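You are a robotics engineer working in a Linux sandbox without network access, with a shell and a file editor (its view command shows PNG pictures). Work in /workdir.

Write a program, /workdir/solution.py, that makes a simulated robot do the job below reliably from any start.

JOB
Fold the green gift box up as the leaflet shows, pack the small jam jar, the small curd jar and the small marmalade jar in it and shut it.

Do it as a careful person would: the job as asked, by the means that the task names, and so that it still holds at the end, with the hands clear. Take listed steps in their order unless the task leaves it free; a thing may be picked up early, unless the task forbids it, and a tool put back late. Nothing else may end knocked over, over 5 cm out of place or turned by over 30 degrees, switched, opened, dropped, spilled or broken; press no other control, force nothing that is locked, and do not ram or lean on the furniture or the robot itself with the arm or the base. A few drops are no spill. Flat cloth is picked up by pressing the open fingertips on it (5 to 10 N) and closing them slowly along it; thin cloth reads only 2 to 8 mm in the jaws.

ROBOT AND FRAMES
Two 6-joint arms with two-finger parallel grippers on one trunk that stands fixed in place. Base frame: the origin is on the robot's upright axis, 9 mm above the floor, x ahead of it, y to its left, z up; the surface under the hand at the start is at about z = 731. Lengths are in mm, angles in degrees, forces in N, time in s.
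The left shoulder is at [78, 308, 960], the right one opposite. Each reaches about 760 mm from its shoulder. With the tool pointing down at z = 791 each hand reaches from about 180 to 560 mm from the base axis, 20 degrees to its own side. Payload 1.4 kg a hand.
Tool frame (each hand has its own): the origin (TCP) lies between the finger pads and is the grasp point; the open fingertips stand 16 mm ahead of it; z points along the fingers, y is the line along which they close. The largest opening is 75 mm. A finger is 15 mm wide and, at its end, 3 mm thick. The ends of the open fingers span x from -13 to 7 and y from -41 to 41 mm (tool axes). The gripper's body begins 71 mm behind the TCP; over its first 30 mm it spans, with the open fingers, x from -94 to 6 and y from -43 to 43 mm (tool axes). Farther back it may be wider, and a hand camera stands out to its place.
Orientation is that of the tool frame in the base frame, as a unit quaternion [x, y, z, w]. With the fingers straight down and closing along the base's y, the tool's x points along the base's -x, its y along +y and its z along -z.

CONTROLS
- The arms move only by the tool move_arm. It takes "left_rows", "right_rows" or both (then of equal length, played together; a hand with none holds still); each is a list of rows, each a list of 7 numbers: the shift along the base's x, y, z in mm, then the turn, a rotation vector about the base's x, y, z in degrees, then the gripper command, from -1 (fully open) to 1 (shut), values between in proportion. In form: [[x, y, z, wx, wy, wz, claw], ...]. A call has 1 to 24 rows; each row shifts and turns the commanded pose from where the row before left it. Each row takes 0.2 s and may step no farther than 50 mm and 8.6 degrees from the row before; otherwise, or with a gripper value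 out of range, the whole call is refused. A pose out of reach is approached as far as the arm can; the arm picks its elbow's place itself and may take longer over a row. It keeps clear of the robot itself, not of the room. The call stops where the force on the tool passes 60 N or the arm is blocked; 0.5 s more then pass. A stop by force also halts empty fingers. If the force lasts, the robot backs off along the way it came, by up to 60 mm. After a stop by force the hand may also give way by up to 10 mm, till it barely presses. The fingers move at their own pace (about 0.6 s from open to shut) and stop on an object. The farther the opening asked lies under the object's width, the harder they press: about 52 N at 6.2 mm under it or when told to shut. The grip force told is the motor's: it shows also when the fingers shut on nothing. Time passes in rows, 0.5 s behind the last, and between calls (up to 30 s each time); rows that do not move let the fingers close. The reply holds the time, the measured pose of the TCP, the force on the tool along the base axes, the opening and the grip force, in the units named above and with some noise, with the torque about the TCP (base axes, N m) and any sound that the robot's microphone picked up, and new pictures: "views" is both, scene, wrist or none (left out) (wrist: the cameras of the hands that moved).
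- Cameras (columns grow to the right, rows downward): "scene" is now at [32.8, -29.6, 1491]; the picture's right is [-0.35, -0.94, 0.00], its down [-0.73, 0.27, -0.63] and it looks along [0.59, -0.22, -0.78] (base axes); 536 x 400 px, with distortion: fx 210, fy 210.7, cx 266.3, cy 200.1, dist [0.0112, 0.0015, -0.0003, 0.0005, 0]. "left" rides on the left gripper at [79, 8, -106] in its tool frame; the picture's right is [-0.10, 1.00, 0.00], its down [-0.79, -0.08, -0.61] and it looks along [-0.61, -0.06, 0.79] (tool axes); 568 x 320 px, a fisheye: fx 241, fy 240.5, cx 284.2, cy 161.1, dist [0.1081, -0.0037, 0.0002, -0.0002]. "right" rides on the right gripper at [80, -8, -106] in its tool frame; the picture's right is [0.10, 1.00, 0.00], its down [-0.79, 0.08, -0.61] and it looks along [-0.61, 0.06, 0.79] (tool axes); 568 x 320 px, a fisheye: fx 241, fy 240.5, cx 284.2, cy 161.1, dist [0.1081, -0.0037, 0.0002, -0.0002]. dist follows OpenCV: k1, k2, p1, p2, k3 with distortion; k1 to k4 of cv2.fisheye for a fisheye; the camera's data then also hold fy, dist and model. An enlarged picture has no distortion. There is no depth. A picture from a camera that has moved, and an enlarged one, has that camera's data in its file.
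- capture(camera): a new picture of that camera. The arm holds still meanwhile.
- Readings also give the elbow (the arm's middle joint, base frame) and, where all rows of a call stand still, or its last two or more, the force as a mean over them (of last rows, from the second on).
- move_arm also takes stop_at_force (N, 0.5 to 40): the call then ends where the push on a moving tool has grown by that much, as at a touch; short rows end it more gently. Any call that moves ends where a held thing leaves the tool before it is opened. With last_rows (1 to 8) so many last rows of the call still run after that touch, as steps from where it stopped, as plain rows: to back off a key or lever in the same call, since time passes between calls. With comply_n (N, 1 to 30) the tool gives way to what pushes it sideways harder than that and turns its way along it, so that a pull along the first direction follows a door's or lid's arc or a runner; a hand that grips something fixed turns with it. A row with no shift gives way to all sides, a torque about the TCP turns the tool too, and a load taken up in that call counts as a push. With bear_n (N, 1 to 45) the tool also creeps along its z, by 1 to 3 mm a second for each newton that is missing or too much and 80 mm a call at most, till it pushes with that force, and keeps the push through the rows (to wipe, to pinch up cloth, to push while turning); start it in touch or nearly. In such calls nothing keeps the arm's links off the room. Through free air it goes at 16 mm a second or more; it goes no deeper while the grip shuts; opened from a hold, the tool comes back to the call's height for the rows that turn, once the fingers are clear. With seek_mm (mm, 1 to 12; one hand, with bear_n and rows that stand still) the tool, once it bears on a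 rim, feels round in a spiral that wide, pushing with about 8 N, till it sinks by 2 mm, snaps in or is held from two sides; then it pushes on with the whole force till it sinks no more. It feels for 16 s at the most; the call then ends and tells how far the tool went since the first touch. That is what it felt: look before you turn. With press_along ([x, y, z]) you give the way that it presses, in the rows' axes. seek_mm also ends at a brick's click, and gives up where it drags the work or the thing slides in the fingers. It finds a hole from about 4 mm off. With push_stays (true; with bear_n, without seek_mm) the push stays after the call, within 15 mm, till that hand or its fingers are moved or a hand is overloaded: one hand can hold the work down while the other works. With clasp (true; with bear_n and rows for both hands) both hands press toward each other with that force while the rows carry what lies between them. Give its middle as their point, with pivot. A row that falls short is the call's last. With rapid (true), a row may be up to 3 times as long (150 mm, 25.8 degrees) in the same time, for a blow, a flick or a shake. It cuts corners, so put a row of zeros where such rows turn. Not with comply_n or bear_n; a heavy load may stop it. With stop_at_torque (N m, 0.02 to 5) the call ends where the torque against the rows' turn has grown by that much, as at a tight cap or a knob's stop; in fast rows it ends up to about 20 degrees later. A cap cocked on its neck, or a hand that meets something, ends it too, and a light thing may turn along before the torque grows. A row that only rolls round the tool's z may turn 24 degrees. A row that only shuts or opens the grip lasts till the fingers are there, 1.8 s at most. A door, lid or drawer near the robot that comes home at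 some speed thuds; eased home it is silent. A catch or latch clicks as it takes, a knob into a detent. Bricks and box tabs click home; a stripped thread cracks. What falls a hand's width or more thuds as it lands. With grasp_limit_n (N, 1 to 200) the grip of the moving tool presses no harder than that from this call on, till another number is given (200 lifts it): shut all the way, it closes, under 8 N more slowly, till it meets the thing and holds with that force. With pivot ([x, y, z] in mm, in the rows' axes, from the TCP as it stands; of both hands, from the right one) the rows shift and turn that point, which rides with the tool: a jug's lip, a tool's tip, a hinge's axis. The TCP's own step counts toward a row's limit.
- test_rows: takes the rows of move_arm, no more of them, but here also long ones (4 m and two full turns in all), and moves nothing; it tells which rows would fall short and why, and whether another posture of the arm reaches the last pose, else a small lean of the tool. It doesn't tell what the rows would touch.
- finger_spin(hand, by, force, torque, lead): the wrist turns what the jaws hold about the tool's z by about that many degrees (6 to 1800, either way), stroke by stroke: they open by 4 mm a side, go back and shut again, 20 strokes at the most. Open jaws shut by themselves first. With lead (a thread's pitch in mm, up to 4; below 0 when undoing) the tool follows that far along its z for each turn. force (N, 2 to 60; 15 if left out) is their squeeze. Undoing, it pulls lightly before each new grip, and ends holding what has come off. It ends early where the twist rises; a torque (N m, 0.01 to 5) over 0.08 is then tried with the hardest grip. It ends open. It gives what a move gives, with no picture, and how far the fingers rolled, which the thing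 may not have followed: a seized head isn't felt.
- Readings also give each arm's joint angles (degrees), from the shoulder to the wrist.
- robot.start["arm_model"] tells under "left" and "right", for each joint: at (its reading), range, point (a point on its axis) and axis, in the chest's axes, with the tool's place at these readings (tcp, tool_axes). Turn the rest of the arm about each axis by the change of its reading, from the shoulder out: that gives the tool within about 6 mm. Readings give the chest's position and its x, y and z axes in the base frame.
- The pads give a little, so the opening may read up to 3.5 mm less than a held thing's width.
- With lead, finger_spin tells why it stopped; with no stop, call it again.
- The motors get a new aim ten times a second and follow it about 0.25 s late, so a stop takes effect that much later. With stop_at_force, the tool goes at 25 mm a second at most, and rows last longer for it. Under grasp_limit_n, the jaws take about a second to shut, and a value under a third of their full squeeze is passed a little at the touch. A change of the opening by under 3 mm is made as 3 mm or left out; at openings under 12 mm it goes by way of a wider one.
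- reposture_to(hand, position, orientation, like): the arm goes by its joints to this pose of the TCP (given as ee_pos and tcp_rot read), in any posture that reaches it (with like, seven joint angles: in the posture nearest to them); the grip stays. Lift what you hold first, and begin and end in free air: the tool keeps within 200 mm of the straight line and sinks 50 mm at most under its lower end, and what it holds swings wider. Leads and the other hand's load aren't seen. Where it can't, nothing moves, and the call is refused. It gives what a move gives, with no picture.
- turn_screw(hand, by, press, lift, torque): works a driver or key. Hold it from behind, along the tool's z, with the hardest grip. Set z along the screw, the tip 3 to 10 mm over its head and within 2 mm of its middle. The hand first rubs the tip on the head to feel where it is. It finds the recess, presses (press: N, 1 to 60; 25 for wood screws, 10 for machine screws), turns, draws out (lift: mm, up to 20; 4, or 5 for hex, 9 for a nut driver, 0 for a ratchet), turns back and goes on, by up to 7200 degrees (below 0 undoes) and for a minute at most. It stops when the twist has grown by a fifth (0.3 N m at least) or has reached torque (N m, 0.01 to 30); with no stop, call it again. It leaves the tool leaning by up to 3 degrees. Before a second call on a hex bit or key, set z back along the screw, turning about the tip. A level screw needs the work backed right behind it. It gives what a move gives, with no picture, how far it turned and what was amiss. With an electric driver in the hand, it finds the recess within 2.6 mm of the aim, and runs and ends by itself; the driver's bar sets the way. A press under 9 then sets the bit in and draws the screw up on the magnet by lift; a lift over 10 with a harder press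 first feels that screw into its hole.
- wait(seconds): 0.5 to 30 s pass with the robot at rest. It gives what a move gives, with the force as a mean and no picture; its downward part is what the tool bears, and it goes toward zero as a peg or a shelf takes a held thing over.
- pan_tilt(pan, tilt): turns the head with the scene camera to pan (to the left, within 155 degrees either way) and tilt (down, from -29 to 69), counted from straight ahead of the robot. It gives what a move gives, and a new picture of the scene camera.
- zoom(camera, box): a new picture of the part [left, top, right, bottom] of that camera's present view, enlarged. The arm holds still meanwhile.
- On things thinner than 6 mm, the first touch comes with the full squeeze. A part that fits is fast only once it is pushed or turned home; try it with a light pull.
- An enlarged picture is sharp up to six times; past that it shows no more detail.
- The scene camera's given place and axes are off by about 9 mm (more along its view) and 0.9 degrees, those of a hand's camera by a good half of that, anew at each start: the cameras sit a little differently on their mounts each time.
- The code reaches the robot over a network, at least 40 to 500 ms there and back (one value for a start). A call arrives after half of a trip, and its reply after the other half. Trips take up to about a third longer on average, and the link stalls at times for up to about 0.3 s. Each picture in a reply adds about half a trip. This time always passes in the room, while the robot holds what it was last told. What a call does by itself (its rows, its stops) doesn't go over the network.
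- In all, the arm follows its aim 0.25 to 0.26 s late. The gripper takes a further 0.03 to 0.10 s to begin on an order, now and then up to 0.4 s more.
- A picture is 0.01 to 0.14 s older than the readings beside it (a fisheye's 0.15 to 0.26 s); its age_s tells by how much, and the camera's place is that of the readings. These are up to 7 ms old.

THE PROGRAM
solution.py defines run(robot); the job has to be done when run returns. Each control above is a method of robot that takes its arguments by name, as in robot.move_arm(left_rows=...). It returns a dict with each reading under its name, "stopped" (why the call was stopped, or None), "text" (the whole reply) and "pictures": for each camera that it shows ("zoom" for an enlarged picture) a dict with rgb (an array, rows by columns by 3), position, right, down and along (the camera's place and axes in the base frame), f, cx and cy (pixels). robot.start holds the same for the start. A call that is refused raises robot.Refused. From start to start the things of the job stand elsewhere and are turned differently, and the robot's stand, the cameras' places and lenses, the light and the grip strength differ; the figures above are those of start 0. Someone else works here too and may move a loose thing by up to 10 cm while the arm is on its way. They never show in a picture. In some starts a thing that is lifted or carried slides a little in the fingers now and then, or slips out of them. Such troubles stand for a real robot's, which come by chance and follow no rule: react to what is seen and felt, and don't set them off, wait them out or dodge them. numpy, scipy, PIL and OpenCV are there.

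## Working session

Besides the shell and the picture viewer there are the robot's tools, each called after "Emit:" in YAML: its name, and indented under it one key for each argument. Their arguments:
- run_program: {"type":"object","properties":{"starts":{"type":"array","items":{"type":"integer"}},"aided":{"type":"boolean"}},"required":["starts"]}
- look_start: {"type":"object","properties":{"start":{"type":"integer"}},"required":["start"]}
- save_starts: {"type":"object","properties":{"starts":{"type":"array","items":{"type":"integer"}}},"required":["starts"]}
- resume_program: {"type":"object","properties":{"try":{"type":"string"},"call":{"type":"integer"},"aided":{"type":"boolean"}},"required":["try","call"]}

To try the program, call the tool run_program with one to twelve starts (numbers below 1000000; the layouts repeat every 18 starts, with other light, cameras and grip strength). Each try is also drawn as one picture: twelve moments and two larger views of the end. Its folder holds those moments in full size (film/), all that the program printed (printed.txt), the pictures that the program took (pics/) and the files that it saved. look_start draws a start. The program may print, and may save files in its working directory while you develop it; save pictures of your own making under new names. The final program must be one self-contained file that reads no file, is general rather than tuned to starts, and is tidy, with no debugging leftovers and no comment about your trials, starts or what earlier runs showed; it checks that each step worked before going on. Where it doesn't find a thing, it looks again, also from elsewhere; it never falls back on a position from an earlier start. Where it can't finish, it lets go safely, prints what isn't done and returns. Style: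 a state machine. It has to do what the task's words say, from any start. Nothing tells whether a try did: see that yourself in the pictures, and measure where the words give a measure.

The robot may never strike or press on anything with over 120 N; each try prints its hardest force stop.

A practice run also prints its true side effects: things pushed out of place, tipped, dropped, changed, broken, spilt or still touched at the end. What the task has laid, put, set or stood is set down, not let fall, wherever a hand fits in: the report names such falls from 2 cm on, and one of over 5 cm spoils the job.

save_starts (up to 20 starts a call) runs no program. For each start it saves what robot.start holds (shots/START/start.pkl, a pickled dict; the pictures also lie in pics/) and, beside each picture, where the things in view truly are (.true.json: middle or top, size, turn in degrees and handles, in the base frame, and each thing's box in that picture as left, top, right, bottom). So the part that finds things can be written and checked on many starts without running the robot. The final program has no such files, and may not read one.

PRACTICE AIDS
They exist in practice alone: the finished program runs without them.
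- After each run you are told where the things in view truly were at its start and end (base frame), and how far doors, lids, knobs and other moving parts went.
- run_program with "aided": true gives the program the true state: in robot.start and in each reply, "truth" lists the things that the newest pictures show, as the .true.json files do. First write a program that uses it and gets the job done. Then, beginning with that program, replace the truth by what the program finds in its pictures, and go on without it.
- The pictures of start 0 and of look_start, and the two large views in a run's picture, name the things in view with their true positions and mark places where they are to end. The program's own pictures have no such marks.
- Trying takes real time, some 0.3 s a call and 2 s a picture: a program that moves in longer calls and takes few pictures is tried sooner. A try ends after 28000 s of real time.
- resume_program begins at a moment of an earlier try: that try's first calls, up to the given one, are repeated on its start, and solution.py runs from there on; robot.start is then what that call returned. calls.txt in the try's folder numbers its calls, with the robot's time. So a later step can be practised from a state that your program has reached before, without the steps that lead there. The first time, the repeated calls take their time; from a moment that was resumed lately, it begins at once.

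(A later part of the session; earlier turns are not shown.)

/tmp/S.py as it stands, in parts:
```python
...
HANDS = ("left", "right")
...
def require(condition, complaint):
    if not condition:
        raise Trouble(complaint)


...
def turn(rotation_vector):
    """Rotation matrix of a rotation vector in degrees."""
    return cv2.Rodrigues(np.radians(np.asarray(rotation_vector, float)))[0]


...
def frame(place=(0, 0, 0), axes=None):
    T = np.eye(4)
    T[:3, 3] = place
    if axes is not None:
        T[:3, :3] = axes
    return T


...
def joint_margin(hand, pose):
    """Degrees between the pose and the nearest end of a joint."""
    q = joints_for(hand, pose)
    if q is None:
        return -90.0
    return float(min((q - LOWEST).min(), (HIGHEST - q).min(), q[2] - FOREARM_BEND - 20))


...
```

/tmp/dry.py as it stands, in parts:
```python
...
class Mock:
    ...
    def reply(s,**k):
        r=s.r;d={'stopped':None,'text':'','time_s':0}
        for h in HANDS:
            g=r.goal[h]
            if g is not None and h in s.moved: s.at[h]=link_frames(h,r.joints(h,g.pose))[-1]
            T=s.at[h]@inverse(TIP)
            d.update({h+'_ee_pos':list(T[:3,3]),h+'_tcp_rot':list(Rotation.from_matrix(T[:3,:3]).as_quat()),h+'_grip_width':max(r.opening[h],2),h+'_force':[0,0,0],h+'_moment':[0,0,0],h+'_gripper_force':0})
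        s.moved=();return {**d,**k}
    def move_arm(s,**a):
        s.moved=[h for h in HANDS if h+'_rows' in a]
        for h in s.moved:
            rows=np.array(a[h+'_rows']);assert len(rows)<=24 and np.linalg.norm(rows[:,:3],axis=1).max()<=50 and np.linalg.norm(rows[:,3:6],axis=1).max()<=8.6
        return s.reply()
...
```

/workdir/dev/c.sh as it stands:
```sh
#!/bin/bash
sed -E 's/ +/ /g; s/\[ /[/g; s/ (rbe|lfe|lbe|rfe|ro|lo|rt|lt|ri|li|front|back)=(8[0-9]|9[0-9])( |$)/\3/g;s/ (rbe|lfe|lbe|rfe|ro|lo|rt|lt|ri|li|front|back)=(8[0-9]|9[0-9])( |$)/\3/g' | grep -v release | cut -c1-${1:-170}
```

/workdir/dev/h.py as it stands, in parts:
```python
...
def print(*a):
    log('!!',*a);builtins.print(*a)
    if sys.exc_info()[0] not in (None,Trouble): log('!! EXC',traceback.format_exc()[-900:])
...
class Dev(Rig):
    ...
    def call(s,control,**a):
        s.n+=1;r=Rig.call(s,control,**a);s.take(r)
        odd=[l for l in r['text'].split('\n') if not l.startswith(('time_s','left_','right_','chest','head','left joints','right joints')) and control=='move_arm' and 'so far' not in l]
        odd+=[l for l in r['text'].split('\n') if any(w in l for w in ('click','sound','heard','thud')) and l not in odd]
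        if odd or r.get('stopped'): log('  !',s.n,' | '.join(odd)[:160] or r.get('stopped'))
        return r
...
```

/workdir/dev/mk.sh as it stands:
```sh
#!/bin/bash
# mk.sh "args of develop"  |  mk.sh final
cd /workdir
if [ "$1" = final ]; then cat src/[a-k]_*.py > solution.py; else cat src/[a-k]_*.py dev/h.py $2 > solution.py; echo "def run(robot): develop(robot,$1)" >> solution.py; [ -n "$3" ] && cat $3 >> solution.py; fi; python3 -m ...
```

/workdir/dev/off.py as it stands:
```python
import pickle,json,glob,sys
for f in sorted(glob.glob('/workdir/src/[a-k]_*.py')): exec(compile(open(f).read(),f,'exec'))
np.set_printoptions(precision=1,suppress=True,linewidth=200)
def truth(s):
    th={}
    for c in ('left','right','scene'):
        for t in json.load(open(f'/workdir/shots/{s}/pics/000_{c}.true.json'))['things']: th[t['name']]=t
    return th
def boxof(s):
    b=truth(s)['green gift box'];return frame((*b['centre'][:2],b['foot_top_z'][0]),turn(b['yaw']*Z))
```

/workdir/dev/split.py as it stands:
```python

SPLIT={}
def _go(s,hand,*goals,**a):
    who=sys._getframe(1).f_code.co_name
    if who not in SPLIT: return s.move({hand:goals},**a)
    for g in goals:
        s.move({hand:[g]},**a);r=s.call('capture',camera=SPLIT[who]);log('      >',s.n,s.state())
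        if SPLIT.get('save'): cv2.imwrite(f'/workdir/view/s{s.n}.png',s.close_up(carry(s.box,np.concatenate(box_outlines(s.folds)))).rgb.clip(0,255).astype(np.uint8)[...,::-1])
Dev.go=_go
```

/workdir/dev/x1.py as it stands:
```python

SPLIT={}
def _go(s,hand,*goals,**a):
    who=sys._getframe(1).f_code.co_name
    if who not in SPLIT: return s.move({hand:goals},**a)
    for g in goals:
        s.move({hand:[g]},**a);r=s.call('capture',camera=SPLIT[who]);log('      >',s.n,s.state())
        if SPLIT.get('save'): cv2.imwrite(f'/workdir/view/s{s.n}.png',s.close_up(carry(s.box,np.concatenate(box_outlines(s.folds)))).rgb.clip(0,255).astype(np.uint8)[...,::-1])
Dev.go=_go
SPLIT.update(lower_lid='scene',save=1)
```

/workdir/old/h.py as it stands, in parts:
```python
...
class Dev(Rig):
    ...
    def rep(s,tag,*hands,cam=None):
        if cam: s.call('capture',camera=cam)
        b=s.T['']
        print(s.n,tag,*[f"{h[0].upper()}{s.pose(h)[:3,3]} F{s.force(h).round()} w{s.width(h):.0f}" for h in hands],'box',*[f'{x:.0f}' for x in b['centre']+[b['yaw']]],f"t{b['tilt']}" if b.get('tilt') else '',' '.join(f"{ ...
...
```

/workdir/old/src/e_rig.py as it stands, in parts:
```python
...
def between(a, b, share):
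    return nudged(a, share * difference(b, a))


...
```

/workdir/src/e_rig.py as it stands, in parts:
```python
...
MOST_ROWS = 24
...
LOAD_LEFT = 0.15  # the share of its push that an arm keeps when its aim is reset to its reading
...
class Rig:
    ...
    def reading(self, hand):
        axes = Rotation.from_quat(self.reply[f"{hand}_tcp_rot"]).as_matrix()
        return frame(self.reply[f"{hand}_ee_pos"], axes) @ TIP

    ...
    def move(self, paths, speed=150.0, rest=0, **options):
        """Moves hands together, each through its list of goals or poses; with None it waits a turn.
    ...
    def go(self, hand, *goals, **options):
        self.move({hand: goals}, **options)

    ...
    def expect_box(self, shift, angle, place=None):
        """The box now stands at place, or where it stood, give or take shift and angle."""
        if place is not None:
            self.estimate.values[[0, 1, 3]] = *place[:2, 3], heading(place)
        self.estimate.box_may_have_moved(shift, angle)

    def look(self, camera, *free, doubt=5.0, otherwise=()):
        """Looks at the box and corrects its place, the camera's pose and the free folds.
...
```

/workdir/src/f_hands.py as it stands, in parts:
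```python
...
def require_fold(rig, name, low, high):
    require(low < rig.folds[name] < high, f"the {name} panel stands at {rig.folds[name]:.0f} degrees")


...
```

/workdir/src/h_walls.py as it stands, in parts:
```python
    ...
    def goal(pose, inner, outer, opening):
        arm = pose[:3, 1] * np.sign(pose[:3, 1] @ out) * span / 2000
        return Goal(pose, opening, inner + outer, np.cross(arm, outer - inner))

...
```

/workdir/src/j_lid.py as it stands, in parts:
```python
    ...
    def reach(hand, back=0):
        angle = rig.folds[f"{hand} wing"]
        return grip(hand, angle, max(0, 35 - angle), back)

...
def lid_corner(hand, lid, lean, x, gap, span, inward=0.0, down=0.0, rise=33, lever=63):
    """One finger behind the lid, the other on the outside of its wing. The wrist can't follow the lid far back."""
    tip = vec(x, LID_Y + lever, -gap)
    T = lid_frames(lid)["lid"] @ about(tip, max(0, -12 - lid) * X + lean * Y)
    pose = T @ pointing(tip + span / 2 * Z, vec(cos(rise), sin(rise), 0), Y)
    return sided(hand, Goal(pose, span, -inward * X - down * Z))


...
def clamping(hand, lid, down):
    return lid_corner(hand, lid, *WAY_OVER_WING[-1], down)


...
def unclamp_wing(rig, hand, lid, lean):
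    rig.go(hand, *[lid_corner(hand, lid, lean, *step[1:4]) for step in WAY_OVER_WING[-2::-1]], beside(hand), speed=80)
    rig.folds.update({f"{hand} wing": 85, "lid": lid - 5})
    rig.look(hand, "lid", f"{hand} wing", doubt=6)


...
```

```bash
cd /workdir && tail -36 runs/149*/log.txt | dev/c.sh 150; ls view/s5*.png view/s6*.png 2>/dev/null | tail -20
```

```text
 523 m lift_off L[-93 -11 82] lag[-1 0 -1] F[-1 0 1] w0.0
 524 m lift_off L[-94 -11 120] lag[0 0 1] F[-1 0 1] w0.0
 525 m lead_wings_in L[-192 -15 139] lag[2 0 1] F[0 0 1] w0.0
 526 m pinch_front R[44 -52 85] lag[1 -1 0] F[-1 0 -2] w37.4
 527 look pinch_front r #5 70/106 err[-3.7 -0.3] -1.0 front=90/90 rw=86/74
 528 m pinch_front R[44 -52 40] lag[1 0 0] F[-1 0 -2] w37.4
 529 m pinch_front R[44 -51 40] lag[1 -1 0] F[-1 0 -2] w2.4
 530 m hold_front R[48 -57 36] lag[-3 5 3] F[1 1 -13] w2.4
 ! 531 left hand out of reach, approached as far as the arm can: row 14 (row 14: joint 4 at its end (1 is at the shoulder); short by 4.0 mm and 4.0 de
 531 m clamp_wing L[-173 37 126] lag[9 20 2] F[11 10 4] w35.7
 532 look clamp_wing l #7 72/91 err[-6.8 -7.7] -1.6 lid=-13/-13 lw=53/54 rw=86/74
 533 m clamp_wing L[-64 32 113] lag[12 8 14] F[12 -1 7] w25.5
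 534 m let_go R[40 -53 39] lag[0 -1 -3] F[-1 0 -2] w29.4
 535 m let_go R[62 -53 126] lag[0 1 -1] F[0 0 1] w29.4
 537 m clamp_wing R[165 46 129] lag[-1 -3 -2] F[-1 1 0] w44.4
 538 look clamp_wing r #9 98/111 err[-0.9 -1.6] -1.2 lid=-1/-2 flap=66/52 rw=85/58
 539 m clamp_wing R[52 37 120] lag[0 3 7] F[-2 1 -1] w24.5
 540 look lead_wings_in r #11 55/89 err[0.1 0.5] -0.3 lid=1/-1 flap=65/52
 541 m lead_wings_in L[-61 -22 89] lag[9 17 3] F[22 -3 -2] w25.5 R[55 -8 82] lag[-3 2 10] F[-1 0 -1] w24.8
 542 m unclamp_wing L[-194 -33 151] lag[4 18 -11] F[1 -14 3] w46.2
 543 look unclamp_wing l #13 101/155 err[-2.5 2.7] -1.2 lid=47/47 flap=64/52 lw=85/88
 544 m press L[-95 -24 86] lag[7 20 -6] F[8 -11 -1] w0.0
 545 look press l #15 94/141 err[-1.8 -2.1] -1.0 flap=64/52
 546 m press L[-99 -27 64] lag[11 23 2] F[7 -11 -1] w0.0
 547 m press L[-157 -66 1] lag[69 62 65] F[6 -11 0] w0.0
!! Trying to lower the lid with its wings inside: the left hand has slipped off the box.
 ! 550 left hand out of reach, approached as far as the arm can: row 2 (row 2: the arm would meet the robot's body; short by 14.0 mm and 0.0 degrees)
END 555 State.RECOVER box 366 -23 -91 rw=75 flap=52 lw=85 lid=8 ri=85 cpu 39
```

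```bash
cd /workdir && sed -i "s/' | '.join(odd)\[:160\]/' | '.join(odd)[:420]/" dev/h.py && cat > dev/x2.py <<'E'
def run(robot):
    r=robot.move_arm(left_rows=[[0,0,0,0,8,0,0.0]]*3+[[0,0,0,0,8,0,0.5]]*3+[[0,10,0,0,-4,0,1]]*3, right_rows=[[10,0,0,0,0,0,-1]]*9)
    print(r['text'][:900]); print(r['stopped'])
    r=robot.move_arm(left_rows=[[0,0,0,0,-5,0,1.0]]*2, right_rows=[[0,0,0,0,0,0,-1]]*2)
    print(r['text'][:900])
E
cp dev/x2.py solution.py
```

```text
(no output)
```

Emit:
run_program:
  starts: [0]
  aided: true

```text
start 0: the program ran to its end; ended at 3 s after 2 calls; force stops 0; side effects: none; picture: runs/150_start0/film.png
truly, at the start (base frame, mm): green gift box middle [461.0, -156.0, 733.0], turned -66.0 degrees; small jam jar middle [639.0, 136.0, 751.0], turned -176.0 degrees; green gift box inside top [465.0, -155.0, 734.0], turned -66.0 degrees; small curd jar middle [380.0, 135.0, 751.0], turned -108.0 degrees; small marmalade jar middle [583.0, -428.0, 751.0], turned -117.0 degrees; green gift box front wall middle [385.0, -190.0, 733.0], turned to 0.0 degrees (shut 90.0, open 0.0); green gift box right front ear middle [432.0, -292.0, 733.0], turned to -0.0 degrees (shut 90.0, open 0.0); green gift box left front ear middle [341.0, -87.0, 733.0], turned to -0.0 degrees (shut 90.0, open 0.0); green gift box right outer wall middle [512.0, -271.0, 733.0], turned to -0.0 degrees (shut 90.0, open 0.0); green gift box right wall top middle [526.0, -303.0, 733.0], turned to -0.0 degrees (shut 90.0, open 0.0); green gift box left outer wall middle [410.0, -42.0, 733.0], turned to -0.0 degrees (shut 90.0, open 0.0); green gift box right inner wall middle [540.0, -334.0, 733.0], turned to -0.0 degrees (shut 90.0, open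 0.0); green gift box left wall top middle [396.0, -10.0, 733.0], turned to -0.0 degrees (shut 90.0, open 0.0); green gift box back wall middle [537.0, -123.0, 733.0], turned to -0.0 degrees (shut 90.0, open 0.0); green gift box right back ear middle [581.0, -226.0, 733.0], turned to 0.0 degrees (shut 90.0, open 0.0); green gift box left inner wall middle [382.0, 21.0, 733.0], turned to -0.0 degrees (shut 90.0, open 0.0)
truly, at the end (base frame, mm): green gift box middle [461.0, -156.0, 733.0], turned -66.0 degrees; small jam jar middle [639.0, 136.0, 751.0], turned -176.0 degrees; green gift box inside top [465.0, -155.0, 734.0], turned -66.0 degrees; small curd jar middle [380.0, 135.0, 751.0], turned -108.0 degrees; small marmalade jar middle [583.0, -428.0, 751.0], turned -117.0 degrees; green gift box front wall middle [385.0, -190.0, 733.0], turned to 0.0 degrees (shut 90.0, open 0.0); green gift box right front ear middle [432.0, -292.0, 733.0], turned to -0.0 degrees (shut 90.0, open 0.0); green gift box left front ear middle [341.0, -87.0, 733.0], turned to -0.0 degrees (shut 90.0, open 0.0); green gift box right outer wall middle [512.0, -271.0, 733.0], turned to -0.0 degrees (shut 90.0, open 0.0); green gift box right wall top middle [526.0, -303.0, 733.0], turned to -0.0 degrees (shut 90.0, open 0.0); green gift box left outer wall middle [410.0, -42.0, 733.0], turned to -0.0 degrees (shut 90.0, open 0.0); green gift box right inner wall middle [540.0, -334.0, 733.0], turned to -0.0 degrees (shut 90.0, open 0.0); green gift box back wall middle [537.0, -123.0, 733.0], turned to -0.0 degrees (shut 90.0, open 0.0); green gift box left wall top middle [396.0, -10.0, 733.0], turned to -0.0 degrees (shut 90.0, open 0.0); green gift box right back ear middle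 [581.0, -226.0, 733.0], turned to 0.0 degrees (shut 90.0, open 0.0); green gift box left inner wall middle [382.0, 21.0, 733.0], turned to -0.0 degrees (shut 90.0, open 0.0)
truly, parts that move: green gift box front wall turns from 90 (shut) to 0 (open) degrees: 0 at the start, 0 to 0 on the way, 0 at the end; green gift box right front ear turns from 90 (shut) to 0 (open) degrees: -0 at the start, -0 to -0 on the way, -0 at the end; green gift box left front ear turns from 90 (shut) to 0 (open) degrees: -0 at the start, -0 to -0 on the way, -0 at the end; green gift box right outer wall turns from 90 (shut) to 0 (open) degrees: -0 at the start, -0 to -0 on the way, -0 at the end; green gift box right wall top turns from 90 (shut) to 0 (open) degrees: -0 at the start, -0 to -0 on the way, -0 at the end; green gift box left outer wall turns from 90 (shut) to 0 (open) degrees: -0 at the start, -0 to -0 on the way, -0 at the end; green gift box right inner wall turns from 90 (shut) to 0 (open) degrees: -0 at the start, -0 to -0 on the way, -0 at the end; green gift box left wall top turns from 90 (shut) to 0 (open) degrees: -0 at the start, -0 to -0 on the way, -0 at the end
time_s: 1.3
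left_ee_pos: [288.8, 418.6, 970.4]
left_tcp_rot: [0.0, 0.988, 0.006, -0.153]
left_force: [-2.6, -0.8, -0.9]
left_moment: [0.0, -0.05, 0.01]
left_grip_width: 38.0
left_gripper_force: 0.2
left_joint angles: [-20.0, 20.1, 0.0, 88.5, 87.7, 96.6, -19.0]
left_elbow: [164.0, 338.1, 1207.9]
left hand out of reach, approached as far as the arm can: row 3 (row 3: joint 4 at its end (1 is at the shoulder); short by 1.0 mm and 7.0 degrees)
right_ee_pos: [330.9, -252.3, 980.5]
right_tcp_rot: [0.001, 1.0, 0.002, 0.0]
right_force: [-2.6, 0.7, -2.5]
right_moment: [0.0, 0.0, 0.02]
right_grip_width: 75.0
right_gripper_force: 0.0
right_joint angles: [8.5, 10.1, 0.0, 93.5, 76.4, 89.8, 8.6]
right_elbow: [124.8, -290.1, 1220.3]
left joints allow a turn about the tool's z of: [90.0, -110.0]
right joints allow a turn about the tool's z of: [110.0, -130.0]
chest position: [-0.1, -0.1, 960.1]
chest ax
None
time_s: 2.5
left_ee_pos: [290.0, 418.7, 969.7]
left_tcp_rot: [-0.002, 0.998, 0.009, -0.069]
left_force: [1.7, 0.8, 1.0]
left_moment: [0.07, 0.06, 0.01]
left_grip_width: 0.0
left_gripper_force: 40.3
left_joint angles: [-21.3, 12.2, 0.0, 95.3, 79.5, 93.9, -20.9]
left_elbow: [129.9, 327.0, 1217.9]
right_ee_pos: [331.0, -252.3, 980.4]
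right_tcp_rot: [0.001, 1.0, 0.002, 0.0]
right_force: [-1.6, 0.2, -0.4]
right_moment: [0.0, -0.01, -0.03]
right_grip_width: 75.0
right_gripper_force: 0.1
right_joint angles: [8.5, 10.0, 0.0, 93.5, 76.4, 89.8, 8.6]
right_elbow: [124.8, -290.1, 1220.3]
left joints allow a turn about the tool's z of: [100.0, -150.0]
right joints allow a turn about the tool's z of: [110.0, -130.0]
chest position: [-0.1, -0.1, 960.1]
chest axes: [[1.0, 0.0, 0.0], [0.0, 1.0, 0.0], [0.0, 0.0, 1.0]]
head pan, tilt: [-20.6, 50.9]
```

```bash
cd /workdir && python3 - <<'E'
import sys; sys.path.insert(0,'dev'); from ed import F
f=F('e_')
f.cut('''        """Sends the first of the steps''','''        rows = {f"{hand}_rows"''','''        """Sends the first of the steps, each an aim and an opening for some hands, and returns those still to be made."""
''')
f=F('e_')
f.cut('''        if not reply["stopped"]:
''','''    def go(self''','''        if reply["stopped"]:
            return self.after_stop(steps, reply["stopped"])
        short = re.search(r"(left|right) hand out of reach.*?row (\\d+).*?short by ([\\d.]+) mm", reply["text"])
        return self.after_shortfall(steps, short[1], int(short[2]), float(short[3])) if short else steps[MOST_ROWS:]

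    def pressing(self, hand):
        return self.goal[hand] is not None and self.goal[hand].push.any()

    def after_stop(self, steps, reason):
        """A stop resets the aims of both arms, so that a hand which was pressing has to take up its push again."""
        lost_touch = re.search(r"row (\\d+).*left the tool", reason)
        count = max(1, int(lost_touch[1]) - 1) if lost_touch else 1
        idle = {hand: (self.aim[hand], self.opening[hand]) for hand in HANDS if hand not in steps[0]}
        for hand, (aim, _) in (idle | steps[count - 1]).items():
            self.aim[hand] = between(self.reading(hand), aim, LOAD_LEFT if lost_touch else 0)
        require(lost_touch, f"a move was stopped: {reason}")
        if any(map(self.pressing, idle)):
            return [idle | step for step in 3 * [steps[count - 1]] + steps[count:]]
        return steps[count:]

    def after_shortfall(self, steps, hand, count, distance):
        """A call ends with the row in which a hand falls short."""
        for side, (aim, opening) in steps[count - 1].items():
            self.aim[side], self.opening[side] = aim, opening
        if not self.pressing(hand):
            self.aim[hand] = self.reading(hand)
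        require(distance < 10, f"the {hand} hand can't reach its place")
        return steps[count:]

''')
E
sed -n '/def play/,/def go/p' src/e_rig.py | head -30
dev/mk.sh "resume=('146_start95',512),until='SQUARE',most=1" dev/x1.py
```

```text
    def play(self, steps, options):
        """Sends the first of the steps, each an aim and an opening for some hands, and returns those still to be made."""
        rows = {f"{hand}_rows": [] for hand in steps[0]}
        for step in steps[:MOST_ROWS]:
            for hand, (aim, self.opening[hand]) in step.items():
                before = self.aim[hand] @ inverse(TIP)
                change = difference(aim @ inverse(TIP), before)
                change /= max(1, np.linalg.norm(change[:3]) / 49, np.linalg.norm(change[3:]) / 8.5)
                claw = np.clip(1 - 2 * self.opening[hand] / FULL_OPENING, -1, 1)
                rows[f"{hand}_rows"].append(np.round([*change, claw], 4).tolist())
                self.aim[hand] = nudged(before, change) @ TIP
        reply = self.call("move_arm", **rows, **options)
        if reply["stopped"]:
            return self.after_stop(steps, reply["stopped"])
        short = re.search(r"(left|right) hand out of reach.*?row (\d+).*?short by ([\d.]+) mm", reply["text"])
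        return self.after_shortfall(steps, short[1], int(short[2]), float(short[3])) if short else steps[MOST_ROWS:]

    def pressing(self, hand):
        return self.goal[hand] is not None and self.goal[hand].push.any()

    def after_stop(self, steps, reason):
        """A stop resets the aims of both arms, so that a hand which was pressing has to take up its push again."""
        lost_touch = re.search(r"row (\d+).*left the tool", reason)
        count = max(1, int(lost_touch[1]) - 1) if lost_touch else 1
        idle = {hand: (self.aim[hand], self.opening[hand]) for hand in HANDS if hand not in steps[0]}
        for hand, (aim, _) in (idle | steps[count - 1]).items():
            self.aim[hand] = between(self.reading(hand), aim, LOAD_LEFT if lost_touch else 0)
        require(lost_touch, f"a move was stopped: {reason}")
        if any(map(self.pressing, idle)):
            return [idle | step for step in 3 * [steps[count - 1]] + steps[count:]]
```

Emit:
resume_program:
  try: "146_start95"
  call: 512
  aided: true

```text
start 95: the program ran to its end; ended at 1220 s after 69 calls; force stops 0; side effects: none; picture: runs/151_start95/film.png
truly, at the start (base frame, mm): green gift box middle [425.0, 128.0, 737.0], turned 39.0 degrees; small jam jar middle [357.0, 434.0, 755.0], turned 6.0 degrees; green gift box inside top [422.0, 131.0, 738.0], turned 39.0 degrees; small curd jar middle [539.0, 411.0, 755.0], turned 66.0 degrees; small marmalade jar middle [448.0, -106.0, 755.0], turned -112.0 degrees; green gift box left inner wall middle [274.0, 7.0, 737.0], turned to -0.0 degrees (shut 90.0, open 0.0); green gift box left wall top middle [300.0, 28.0, 737.0], turned to -0.0 degrees (shut 90.0, open 0.0); green gift box left outer wall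 middle [327.0, 50.0, 737.0], turned to -0.0 degrees (shut 90.0, open 0.0); green gift box left front ear middle [388.0, -6.0, 737.0], turned to -0.0 degrees (shut 90.0, open 0.0); green gift box left back ear middle [286.0, 121.0, 737.0], turned to 0.0 degrees (shut 90.0, open 0.0); green gift box lid middle [321.0, 256.0, 737.0], turned to -0.0 degrees (shut 90.0, open 0.0); green gift box tuck flap middle [273.0, 317.0, 737.0], turned to -0.0 degrees (shut 90.0, open 0.0); green gift box left lid wing middle [240.0, 190.0, 737.0], turned to 0.0 degrees (shut 90.0, open 0.0); green gift box back wall middle [372.0, 193.0, 737.0], turned to -0.0 degrees (shut 90.0, open 0.0); green gift box right lid wing middle [403.0, 322.0, 737.0], turned to 0.0 degrees (shut 90.0, open 0.0); green gift box front wall middle [477.0, 64.0, 737.0], turned to 0.0 degrees (shut 90.0, open 0.0)
truly, at the end (base frame, mm): green gift box middle [366.0, 23.0, 737.0], turned -129.0 degrees; small jam jar middle [394.0, 62.0, 758.0], turned -145.0 degrees; green gift box inside top [369.0, 21.0, 738.0], turned -129.0 degrees; small curd jar middle [345.0, 26.0, 758.0], turned -76.0 degrees; small marmalade jar middle [328.0, -18.0, 758.0], turned -92.0 degrees; green gift box left lid wing middle [437.0, 70.0, 848.0], turned to 90.9 degrees (shut 90.0, open 0.0); green gift box tuck flap middle [380.0, 11.0, 909.0], turned to 66.0 degrees (shut 90.0, open 0.0); green gift box left wall top middle [423.0, 93.0, 800.0], turned to 94.9 degrees (shut 90.0, open 0.0); green gift box lid middle [403.0, -7.0, 850.0], turned to 3.2 degrees (shut 90.0, open 0.0); green gift box left outer wall middle [425.0, 96.0, 769.0], turned to 89.6 degrees (shut 90.0, open 0.0); green gift box left front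 ear middle [401.0, 111.0, 767.0], turned to 89.5 degrees (shut 90.0, open 0.0); green gift box left inner wall middle [420.0, 90.0, 769.0], turned to 84.5 degrees (shut 90.0, open 0.0); green gift box front wall middle [326.0, 56.0, 768.0], turned to 90.5 degrees (shut 90.0, open 0.0); green gift box back wall middle [405.0, -9.0, 768.0], turned to 90.2 degrees (shut 90.0, open 0.0); green gift box right lid wing middle [330.0, -60.0, 848.0], turned to 77.7 degrees (shut 90.0, open 0.0); green gift box right wall top middle [308.0, -46.0, 800.0], turned to 94.4 degrees (shut 90.0, open 0.0)
truly, parts that move: green gift box left inner wall turns from 90 (shut) to 0 (open) degrees: -0 at the start, -0 to 85.2 on the way, 84.5 at the end; green gift box left wall top turns from 90 (shut) to 0 (open) degrees: -0 at the start, -0 to 95 on the way, 94.9 at the end; green gift box left outer wall turns from 90 (shut) to 0 (open) degrees: -0 at the start, -0 to 90.4 on the way, 89.6 at the end; green gift box left front ear turns from 90 (shut) to 0 (open) degrees: -0 at the start, -0 to 90 on the way, 89.5 at the end; green gift box left back ear turns from 90 (shut) to 0 (open) degrees: 0 at the start, 0 to 89.5 on the way, 89.5 at the end; green gift box lid turns from 90 (shut) to 0 (open) degrees: -0 at the start, -12.9 to 41 on the way, 3.2 at the end; green gift box tuck flap turns from 90 (shut) to 0 (open) degrees: -0 at the start, -0 to 66.6 on the way, 66 at the end; green gift box left lid wing turns from 90 (shut) to 0 (open) degrees: 0 at the start, 0 to 152.5 on the way, 90.9 at the end
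Trying to lower the lid with its wings inside: the box doesn't look as it should.
```

```bash
cd /workdir && tail -38 runs/151*/log.txt | dev/c.sh 150; ls view/s5*.png view/s6*.png 2>/dev/null | tail -20
```

```text
 538 m clamp_wing R[164 45 129] lag[0 -2 -1] F[0 1 0] w44.4
 539 look clamp_wing r #9 103/116 err[0. -1.4] -1.2 lid=-5/-5 rw=84/74
 540 m clamp_wing R[52 42 123] lag[0 -2 4] F[-2 0 -2] w24.8
 541 look lead_wings_in r #10 84/112 err[1.2 0.3] -0.3 lid=-7/-9 rw=148/136
 542 m lead_wings_in L[-53 -6 85] lag[2 1 6] F[2 1 -3] w25.2 R[52 -6 87] lag[0 0 4] F[-1 0 -2] w24.8
 543 m unclamp_wing L[-190 -12 141] lag[0 -3 -1] F[-1 0 0] w45.8
 544 look unclamp_wing l #12 106/143 err[-2.2 -5.9] -0.0 lid=31/32 lw=89/91 rw=148/130
 545 m press L[-88 -5 79] lag[0 1 1] F[1 0 -1] w0.0
 546 look press l #14 98/131 err[-1. -4.2] -0.2 rw=148/130
 547 m press L[-89 -6 66] lag[1 2 0] F[1 1 -4] w0.0
 548 m press L[-92 -6 62] lag[4 2 4] F[1 0 -27] w0.0
 549 m lower_lid R[67 13 100] lag[-4 -5 11] F[0 -1 1] w38.5
 > 550 box 397 2 -104 rw=102 lw=91 ri=85 lid=24 flap=66
 552 m lower_lid R[85 7 116] lag[-3 -6 7] F[0 -1 -1] w61.6
 > 553 box 397 2 -104 rw=78 lw=91 ro=90 lid=20 flap=66
 555 m lower_lid R[81 -14 107] lag[-4 -8 6] F[0 -1 -1] w70.7
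 > 556 box 380 8 -117 rw=78 lw=91 lid=20 flap=66
 558 m lower_lid R[89 -20 57] lag[-12 -5 10] F[-1 -1 -1] w70.7
 > 559 box 365 19 -130 lw=91 rw=78 back=91 lid=13
 561 m lower_lid R[85 -14 105] lag[0 -1 0] F[-1 0 0] w70.7
 > 562 box 365 19 -131 lw=91 rw=78 lid=7 ro=90 flap=66
 564 m lower_lid R[98 -7 117] lag[-1 -2 -1] F[-2 0 -1] w70.7
 > 565 box 365 19 -131 lw=91 rw=78 lid=7 flap=66
 567 m lower_lid R[166 21 119] lag[-1 -2 0] F[-1 0 0] w70.7
 > 568 box 365 19 -131 lw=91 lid=7 flap=66 rw=78
 570 m lower_lid R[192 -13 140] lag[-2 -2 0] F[0 1 0] w70.7
 > 571 box 365 19 -131 lw=91 lid=7 flap=66 rw=78
 573 LOST lower_lid #16 [(5, 222), (14, 235)] box 365 19 -131 lw=91 lid=7 flap=66 rw=78
!! Trying to lower the lid with its wings inside: the box doesn't look as it should.
END 581 State.RECOVER box 366 23 -129 lw=91 flap=66 lid=3 back=90 rw=78 cpu 43
view/s550.png
view/s553.png
view/s556.png
view/s559.png
view/s562.png
view/s565.png
view/s568.png
view/s571.png
```

```bash
cd /workdir && cat dev/base.py | head -30; cat > /tmp/t1.py <<'E'
import sys,glob
exec(''.join(open(f).read() for f in sorted(glob.glob('/workdir/src/[a-k]_*.py'))))
for bx,yaw in ((380,-90),(400,-90),(420,-90),(450,-90),(420,-96),(420,-84)):
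    box=frame((bx,0,735),turn(yaw*Z))
    print(bx,yaw,[[round(joint_margin(h,box@clamping(h,l,3).pose)) for l in (2,30,56,62,68)] for h in HANDS],[round(joint_margin(h,box@lid_corner(h,-13,-2,165,11,46).pose)) for h in HANDS])
E
python3 /tmp/t1.py
```

```text
import math, pickle, json
import numpy as np
import cv2
from scipy.spatial.transform import Rotation as Rot

def unit(v):
    v=np.asarray(v,float); return v/np.linalg.norm(v)
def rot(axis,deg): return Rot.from_rotvec(unit(axis)*math.radians(deg)).as_matrix()
def rotvec(R): return np.degrees(Rot.from_matrix(R).as_rotvec())
DOWN=np.array([[-1.,0,0],[0,1,0],[0,0,-1]])
def down(yaw): return rot([0,0,1],yaw)@DOWN

class Bot:
    def __init__(s,robot):
        s.r=robot; s.last=robot.start; s.log=[]
        s.grip={h:1-2*robot.start[h+'_grip_width']/75 for h in ('left','right')}
        s.grip={h:float(np.clip(g,-1,1)) for h,g in s.grip.items()}
    def pos(s,h): return np.array(s.last[h+'_ee_pos'],float)
    def R(s,h): return Rot.from_quat(s.last[h+'_tcp_rot']).as_matrix()
    def call(s,name,**k):
        r=getattr(s.r,name)(**k)
        if 'left_ee_pos' in r: s.last=r
        s.log.append((name,k,r))
        return r
    def rows(s,h,dp,dR,g,n):
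        w=rotvec(dR)
        return [[*map(float,dp/n),*map(float,w/n),float(g)] for _ in range(n)]
    def go(s,step=30,turn=8,views=None,n=None,kw={},**T):
        # T: hand=(pos,R,grip)
        d={}
380 -90 [[23, 23, 27, 20, 10], [23, 23, 27, 20, 10]] [30, 30]
400 -90 [[24, 24, 28, 25, 15], [24, 24, 28, 25, 15]] [27, 27]
420 -90 [[25, 25, 29, 29, 19], [25, 25, 29, 29, 19]] [23, 23]
450 -90 [[26, 26, 30, 31, 26], [26, 26, 30, 31, 26]] [18, 18]
420 -96 [[31, 34, 36, 36, 29], [14, 16, 22, 20, 11]] [8, 26]
420 -84 [[14, 16, 22, 20, 11], [31, 34, 36, 36, 29]] [26, 8]
```

```bash
cd /workdir && grep -A2 '  !' runs/151*/log.txt | cut -c1-200| head; python3 - <<'E'
import sys; sys.path.insert(0,'dev'); from ed import F
f=F('j_')
f.rep('''    rig.move({side: [clamping(side, lid, 3) for lid in np.linspace(2, 56, 5)] for side in HANDS}, speed=80)
    rig.expect_box(10, 3)
    unclamp_wing(rig, other, 50, 20)
''','''    swing_lid(rig)
    unclamp_wing(rig, other, 50, 20)
''')
f.rep('''def lead_wings_in(rig''','''def swing_lid(rig):
    """Lowers the lid by both clamps. They follow the box where it slides ahead of them."""
    for start in (2, 45, 45):
        rig.move({hand: [clamping(hand, lid, 3) for lid in np.linspace(start, 62, 5)] for hand in HANDS}, speed=80)
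        rig.folds["lid"] = 54
        rig.expect_box(10, 3)
        rig.look("right", "lid", doubt=8)
        if rig.folds["lid"] > 55:
            break
    require_fold(rig, "lid", 45, 75)
    rig.move({hand: [clamping(hand, 56, 3)] for hand in HANDS}, speed=80)


def lead_wings_in(rig''')
E
(cat dev/split.py; echo "SPLIT.update(lower_lid='scene');TRACE.update(swing_lid='scene')") > dev/x1.py
dev/mk.sh "resume=('146_start95',512),until='SQUARE',most=1" dev/x1.py
```

```text
  ! 531 left hand out of reach, approached as far as the arm can: row 15 (row 15: joint 4 at its end (1 is at the shoulder); short by 6.0 mm and 7.0 degrees)
   532 m clamp_wing L[-166   56  129] lag[ 2  0 -1] F[0 0 0] w46.5
  533 look clamp_wing l #7 114/128 err[-7.8 -7.3] -1.3 lid=-11/-12 lw=55/54 rw=86/74
```

Emit:
resume_program:
  try: "146_start95"
  call: 512
  aided: true

```text
start 95: the program ran to its end; ended at 1175 s after 39 calls; force stops 0; side effects: preserves box lid is still touched; preserves box left dust is still touched; picture: runs/152_start95/film.png
truly, at the start (base frame, mm): green gift box middle [425.0, 128.0, 737.0], turned 39.0 degrees; small jam jar middle [357.0, 434.0, 755.0], turned 6.0 degrees; green gift box inside top [422.0, 131.0, 738.0], turned 39.0 degrees; small curd jar middle [539.0, 411.0, 755.0], turned 66.0 degrees; small marmalade jar middle [448.0, -106.0, 755.0], turned -112.0 degrees; green gift box left inner wall middle [274.0, 7.0, 737.0], turned to -0.0 degrees (shut 90.0, open 0.0); green gift box left wall top middle [300.0, 28.0, 737.0], turned to -0.0 degrees (shut 90.0, open 0.0); green gift box left outer wall middle [327.0, 50.0, 737.0], turned to -0.0 degrees (shut 90.0, open 0.0); green gift box left front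 ear middle [388.0, -6.0, 737.0], turned to -0.0 degrees (shut 90.0, open 0.0); green gift box left back ear middle [286.0, 121.0, 737.0], turned to 0.0 degrees (shut 90.0, open 0.0); green gift box lid middle [321.0, 256.0, 737.0], turned to -0.0 degrees (shut 90.0, open 0.0); green gift box tuck flap middle [273.0, 317.0, 737.0], turned to -0.0 degrees (shut 90.0, open 0.0); green gift box left lid wing middle [240.0, 190.0, 737.0], turned to 0.0 degrees (shut 90.0, open 0.0); green gift box back wall middle [372.0, 193.0, 737.0], turned to -0.0 degrees (shut 90.0, open 0.0); green gift box right lid wing middle [403.0, 322.0, 737.0], turned to 0.0 degrees (shut 90.0, open 0.0); green gift box front wall middle [477.0, 64.0, 737.0], turned to 0.0 degrees (shut 90.0, open 0.0)
truly, at the end (base frame, mm): green gift box middle [398.0, 37.0, 767.0], turned -106.0 degrees; small jam jar middle [371.0, 66.0, 780.0], turned -120.0 degrees; green gift box inside top [401.0, 36.0, 770.0], turned -106.0 degrees; small curd jar middle [360.0, 25.0, 774.0], turned -57.0 degrees; small marmalade jar middle [348.0, -15.0, 769.0], turned -57.0 degrees; green gift box left lid wing middle [402.0, 99.0, 891.0], turned to 103.9 degrees (shut 90.0, open 0.0); green gift box right lid wing middle [358.0, -57.0, 870.0], turned to 78.2 degrees (shut 90.0, open 0.0); green gift box left wall top middle [399.0, 122.0, 837.0], turned to 94.1 degrees (shut 90.0, open 0.0); green gift box lid middle [401.0, 19.0, 890.0], turned to 1.5 degrees (shut 90.0, open 0.0); green gift box tuck flap middle [355.0, 26.0, 937.0], turned to 66.0 degrees (shut 90.0, open 0.0); green gift box left back ear middle [437.0, 114.0, 817.0], turned to 89.4 degrees (shut 90.0, open 0.0); green gift box left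 inner wall middle [409.0, 119.0, 808.0], turned to 85.2 degrees (shut 90.0, open 0.0); green gift box left outer wall middle [411.0, 126.0, 808.0], turned to 89.6 degrees (shut 90.0, open 0.0); green gift box left front ear middle [386.0, 131.0, 796.0], turned to 89.5 degrees (shut 90.0, open 0.0); green gift box right wall top middle [351.0, -51.0, 813.0], turned to 93.9 degrees (shut 90.0, open 0.0); green gift box back wall middle [432.0, 21.0, 815.0], turned to 89.4 degrees (shut 90.0, open 0.0)
truly, parts that move: green gift box left inner wall turns from 90 (shut) to 0 (open) degrees: -0 at the start, -0 to 85.2 on the way, 85.2 at the end; green gift box left wall top turns from 90 (shut) to 0 (open) degrees: -0 at the start, -0 to 94.2 on the way, 94.1 at the end; green gift box left outer wall turns from 90 (shut) to 0 (open) degrees: -0 at the start, -0 to 90.2 on the way, 89.6 at the end; green gift box left front ear turns from 90 (shut) to 0 (open) degrees: -0 at the start, -0 to 90 on the way, 89.5 at the end; green gift box left back ear turns from 90 (shut) to 0 (open) degrees: 0 at the start, 0 to 89.5 on the way, 89.4 at the end; green gift box lid turns from 90 (shut) to 0 (open) degrees: -0 at the start, -12.7 to 49.4 on the way, 1.5 at the end; green gift box tuck flap turns from 90 (shut) to 0 (open) degrees: -0 at the start, -0 to 66.6 on the way, 66 at the end; green gift box left lid wing turns from 90 (shut) to 0 (open) degrees: 0 at the start, 0 to 150.7 on the way, 103.9 at the end
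Trying to lower the lid with its wings inside: the box doesn't look as it should.
```

```bash
cd /workdir && sed -n '/look lead_wings_in/,$p' runs/152*/log.txt | dev/c.sh 150
```

```text
 540 look lead_wings_in r #10 86/109 err[0.1 0.4] -0.4 lid=-8/-9 rw=148/136
 541 m swing_lid L[-53 -8 81] lag[2 1 4] F[3 1 -2] w25.2 R[52 -9 82] lag[0 1 3] F[-1 0 -2] w24.8
 > 542 box 402 -7 -97 lw=151 rw=135 lid=49 flap=66
 543 LOST swing_lid #11 [(35, 116), (34, 77)] box 402 -7 -97 lw=151 rw=135 lid=49 rfe=90 flap=66
!! Trying to lower the lid with its wings inside: the box doesn't look as it should.
END 551 State.RECOVER box 398 37 -106 t22 lw=104 rw=78 flap=66 ro=90 cpu 30
```

```bash
cd /workdir && cat dev/lv.py; python3 dev/lv.py 152_start95 10 11; ls runs/152*/pics | tail -5; sed -n '/def find_box/,/^def /p' src/d_see.py
```

```text
# usage: lv.py run i j ... : overlays of looks (red: before, yellow: after)
exec(open('/workdir/dev/off.py').read())
def getpic(L):
    p=Picture.__new__(Picture);p.__dict__.update(L['pic']);p.rgb=p.rgb.astype(np.float32);return p
def after(L,change=None):
    c=L['out'][0] if change is None else change
    return nudged(L['camera'],c),{**L['folds'],**{n:L['folds'][n]+d for n,d in zip(L['free'],c[6:])}}
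def draw(p,*states,S=2):
    im=cv2.resize(np.clip(p.rgb,0,255).astype(np.uint8),None,fx=S,fy=S,interpolation=cv2.INTER_CUBIC)
    for (cam,folds),col in zip(states,((255,0,0),(255,255,0))):
        for x,y in green_outline(p,cam,folds)[:,4:6]: cv2.circle(im,(int((x+.5)*S),int((y+.5)*S)),1,col,-1)
    return im
if __name__=='__main__':
    Ls=pickle.load(open(glob.glob(f'/workdir/runs/{sys.argv[1]}*/looks.pkl')[0],'rb'))
    ims=[draw(getpic(Ls[int(i)]),(Ls[int(i)]['camera'],Ls[int(i)]['folds']),after(Ls[int(i)])) for i in sys.argv[2:]]
    im=np.concatenate(ims,0)
    cv2.imwrite('/workdir/view/lv.png',im[...,::-1])
601_right.png
603_scene.json
603_scene.png
604_right.json
604_right.png
```

View /workdir/view/lv.png

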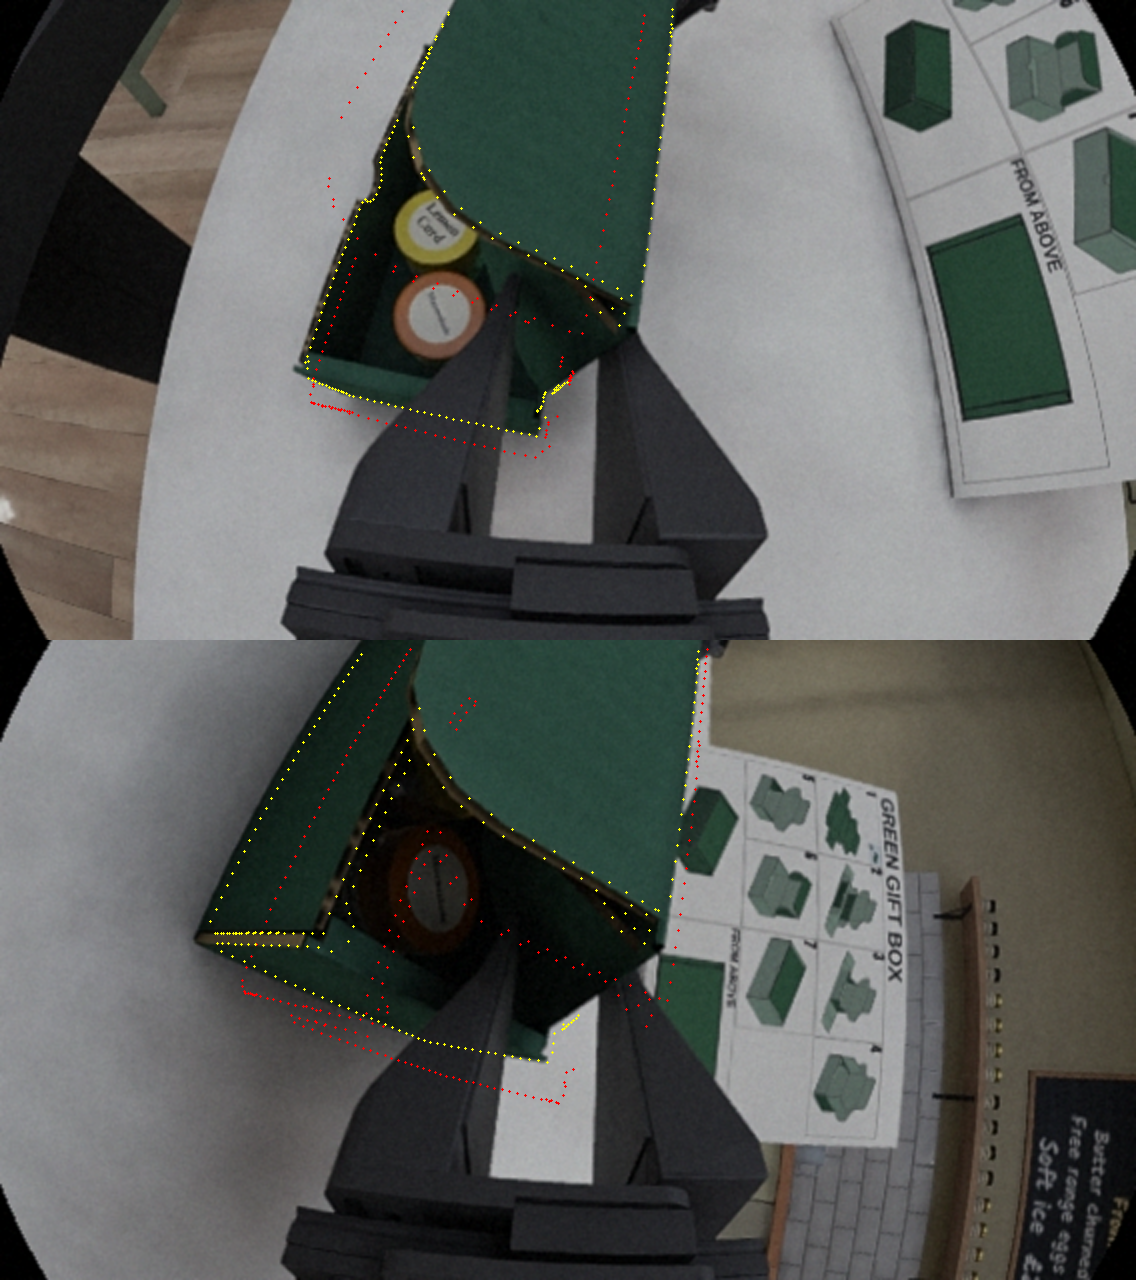

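```bash
cd /workdir && python3 -c "
import cv2
im=cv2.imread('runs/152_start95/pics/603_scene.png');cv2.imwrite('view/a.png',cv2.resize(im[130:290,160:380],None,fx=4,fy=4,interpolation=cv2.INTER_CUBIC))"; cat src/d_see.py | sed -n '60,155p'; grep -n -A22 'def find_box' src/*.py | cut -d- -f3-
```

```text
    rays = rows[:, 4:7] - eye
    rays /= np.linalg.norm(rays, axis=1, keepdims=True)
    aside = np.cross(rays, rows[:, 7:])
    slant = np.linalg.norm(aside, axis=1, keepdims=True)
    aside /= (slant + 1e-9) * picture.focal[0]
    met, green = map(np.array, zip(*[panels_met(frames, eye, rays + step * aside) for step in (-2.5, -0.7, 0.7, 2.5)]))
    ends = (green[0] == green[1]) & (green[1] != green[2]) & (green[2] == green[3])
    ends &= (met[1:3] == rows[:, 0]).any(0) & (slant[:, 0] > 0.2)
    pixels = picture.project(rays @ view[:3, :3].T * 100)
    along = picture.project((rays + 1e-3 * rows[:, 7:]) @ view[:3, :3].T * 100) - pixels
    normals = along[:, ::-1] * (-1, 1) / (np.linalg.norm(along, axis=1, keepdims=True) + 1e-12)
    outward = picture.project((rays + aside) @ view[:3, :3].T * 100) - pixels
    normals *= np.sign((normals * outward).sum(1) * (green[1] - 0.5))[:, None]
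    return np.column_stack([rows[:, :4], pixels, normals])[ends]


def unmistakable(pixels, normals, reach):
    """Which outline points have no like edge beside them."""
    apart = pixels[None] - pixels[:, None]
    across = abs((apart * normals[:, None]).sum(-1))
    along = abs((apart * normals[:, None, ::-1] * (1, -1)).sum(-1))
    return ~((across > 2) & (across < reach) & (along < 4) & (normals @ normals.T > 0.8)).any(1)


def find_card_edges(picture, pixels, normals, reach):
    """Along each normal, the place where green ends, whether it does, and whether a hand hides it."""
    offsets = np.arange(-reach - 2, reach + 3.1, 0.5)
    rgb = picture.colours(pixels[:, None] + offsets[:, None] * normals[:, None])
    green, dark = picture.is_card(rgb), rgb.max(-1) < 70
    allowed = np.roll(green, 4, 1) & ~np.roll(green, -4, 1) & ~np.roll(dark, -5, 1) & (abs(offsets) <= reach)
    found, strength = steepest_rise(rgb @ vec(0.75, -1, 0.25).astype(np.float32), offsets, allowed)
    hidden = ((rgb.max(-1) < 110) & ~green)[:, abs(offsets) < 3].mean(1) > 0.3
    return pixels + found[:, None] * normals, strength > 70 * picture.card, hidden


def stray_green(picture, camera, folds):
    """The share of the picture's green that the box doesn't cover."""
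    pixels = np.mgrid[:picture.width:5, :picture.height:5].reshape(2, -1).T
    pixels = pixels[picture.holds(pixels, 4) & picture.is_card(picture.colours(pixels))]
    if len(pixels) < 20:
        return 0.0
    return np.mean(panels_met(panel_frames(folds), camera[:3, 3], picture.rays(pixels) @ camera[:3, :3].T)[0] < 0)


class Fit(NamedTuple):
    change: np.ndarray
    covariance: np.ndarray
    fitting: int
    sought: int

    @property
    def share(self):
        return self.fitting / (self.sought + 10)


def fit_box(picture, camera, folds, free, prior):
    """Fits the camera's pose in the box frame, and the free folds, to the outline of the green.

    prior is the covariance of these unknowns.
    """
    root = np.linalg.cholesky(prior)

    def state(values):
        change = root @ values
        return nudged(camera, change), {**folds, **{name: folds[name] + d for name, d in zip(free, change[6:])}}

    def fit_from(values, reaches):
        for reach in reaches:
            rows = green_outline(picture, *state(values))
            rows = rows[unmistakable(rows[:, 4:6], rows[:, 6:8], 1.5 * reach)]
            if not len(rows):
                return Fit(np.zeros(len(prior)), prior, 0, 0)
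            seen, found, hidden = find_card_edges(picture, rows[:, 4:6], rows[:, 6:8], reach)
            rows, seen = rows[found], seen[found]

            def residuals(v):
                pose, angles = state(v)
                T = np.array(list(panel_frames(angles).values()))[rows[:, 0].astype(int)]
                points = np.einsum("nij,nj->ni", T[:, :3, :3], rows[:, 1:4]) + T[:, :3, 3]
                return ((picture.project(carry(inverse(pose), points)) - seen) * rows[:, 6:8]).sum(1)

            values, covariance = solve(residuals, values, np.full(len(values), 0.4), max(0.6, reach / 5), 2)
        return Fit(root @ values, root @ covariance @ root.T / 0.4 ** 2,
                   int(np.sum(abs(residuals(values)) < 1.2)), int(np.sum(found | ~hidden)))

    best = max((fit_from(np.zeros(len(prior)), reaches) for reaches in (NARROW, WIDE)), key=lambda fit: fit.share)
    for step in np.eye(len(prior))[6:][np.diag(root)[6:] > 3]:
        for size in (1, -1, 2.5, -2.5):
            if best.share < 0.88:
                start = np.linalg.solve(root, best.change * (1 - step)) + size * step
                best = max(best, fit_from(start, NARROW), key=lambda fit: fit.share)
    for step in np.eye(len(prior))[:2]:
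        for size in (2, -2):
            if best.share < 0.8:
                best = max(best, fit_from(np.linalg.solve(root, best.change) + size * step, WIDE), key=lambda fit: fit.share)
    return best
src/d_table.py:59:def find_box(picture, camera, folds, near, reach, swing):
    """The box's likeliest place within reach (mm) and swing (degrees) of near, after the area that speaks for it."""
    rgb, held = top_view(picture, camera, near[2, 3])
    votes = np.where(picture.is_card(rgb), 1, -1 * (rgb.max(-1) > 90)) * held
    votes, best, place = np.pad(votes.astype(np.float32), 66), 0.0, near
    within = (np.linalg.norm(GRID - near[:2, 3], axis=-1) < reach).astype(np.uint8)
    for angle in range(-swing, swing + 1, 3):
        turned = near @ frame(axes=turn(angle * Z))
        shape = draw_box(turned, folds, camera[:3, 3], (133, 133), near[:2, 3] - 66 * CELL)
        scores = cv2.matchTemplate(votes, (2.0 * shape - grown(shape, 4)).astype(np.float32), cv2.TM_CCORR)
        _, score, _, (column, row) = cv2.minMaxLoc(scores, within)
        if score > max(best, 0.4 * shape.sum()):
            best, place = score, frame((*GRID[row, column], near[2, 3]), turned[:3, :3])
    return best, place


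class Table:
    """The table's near edge, its ends and the leaflet that stands on it.

    Its frame has x pointing across the table from the near edge, and y along that edge.
    """

    def __init__(self, picture, camera, blank):
```

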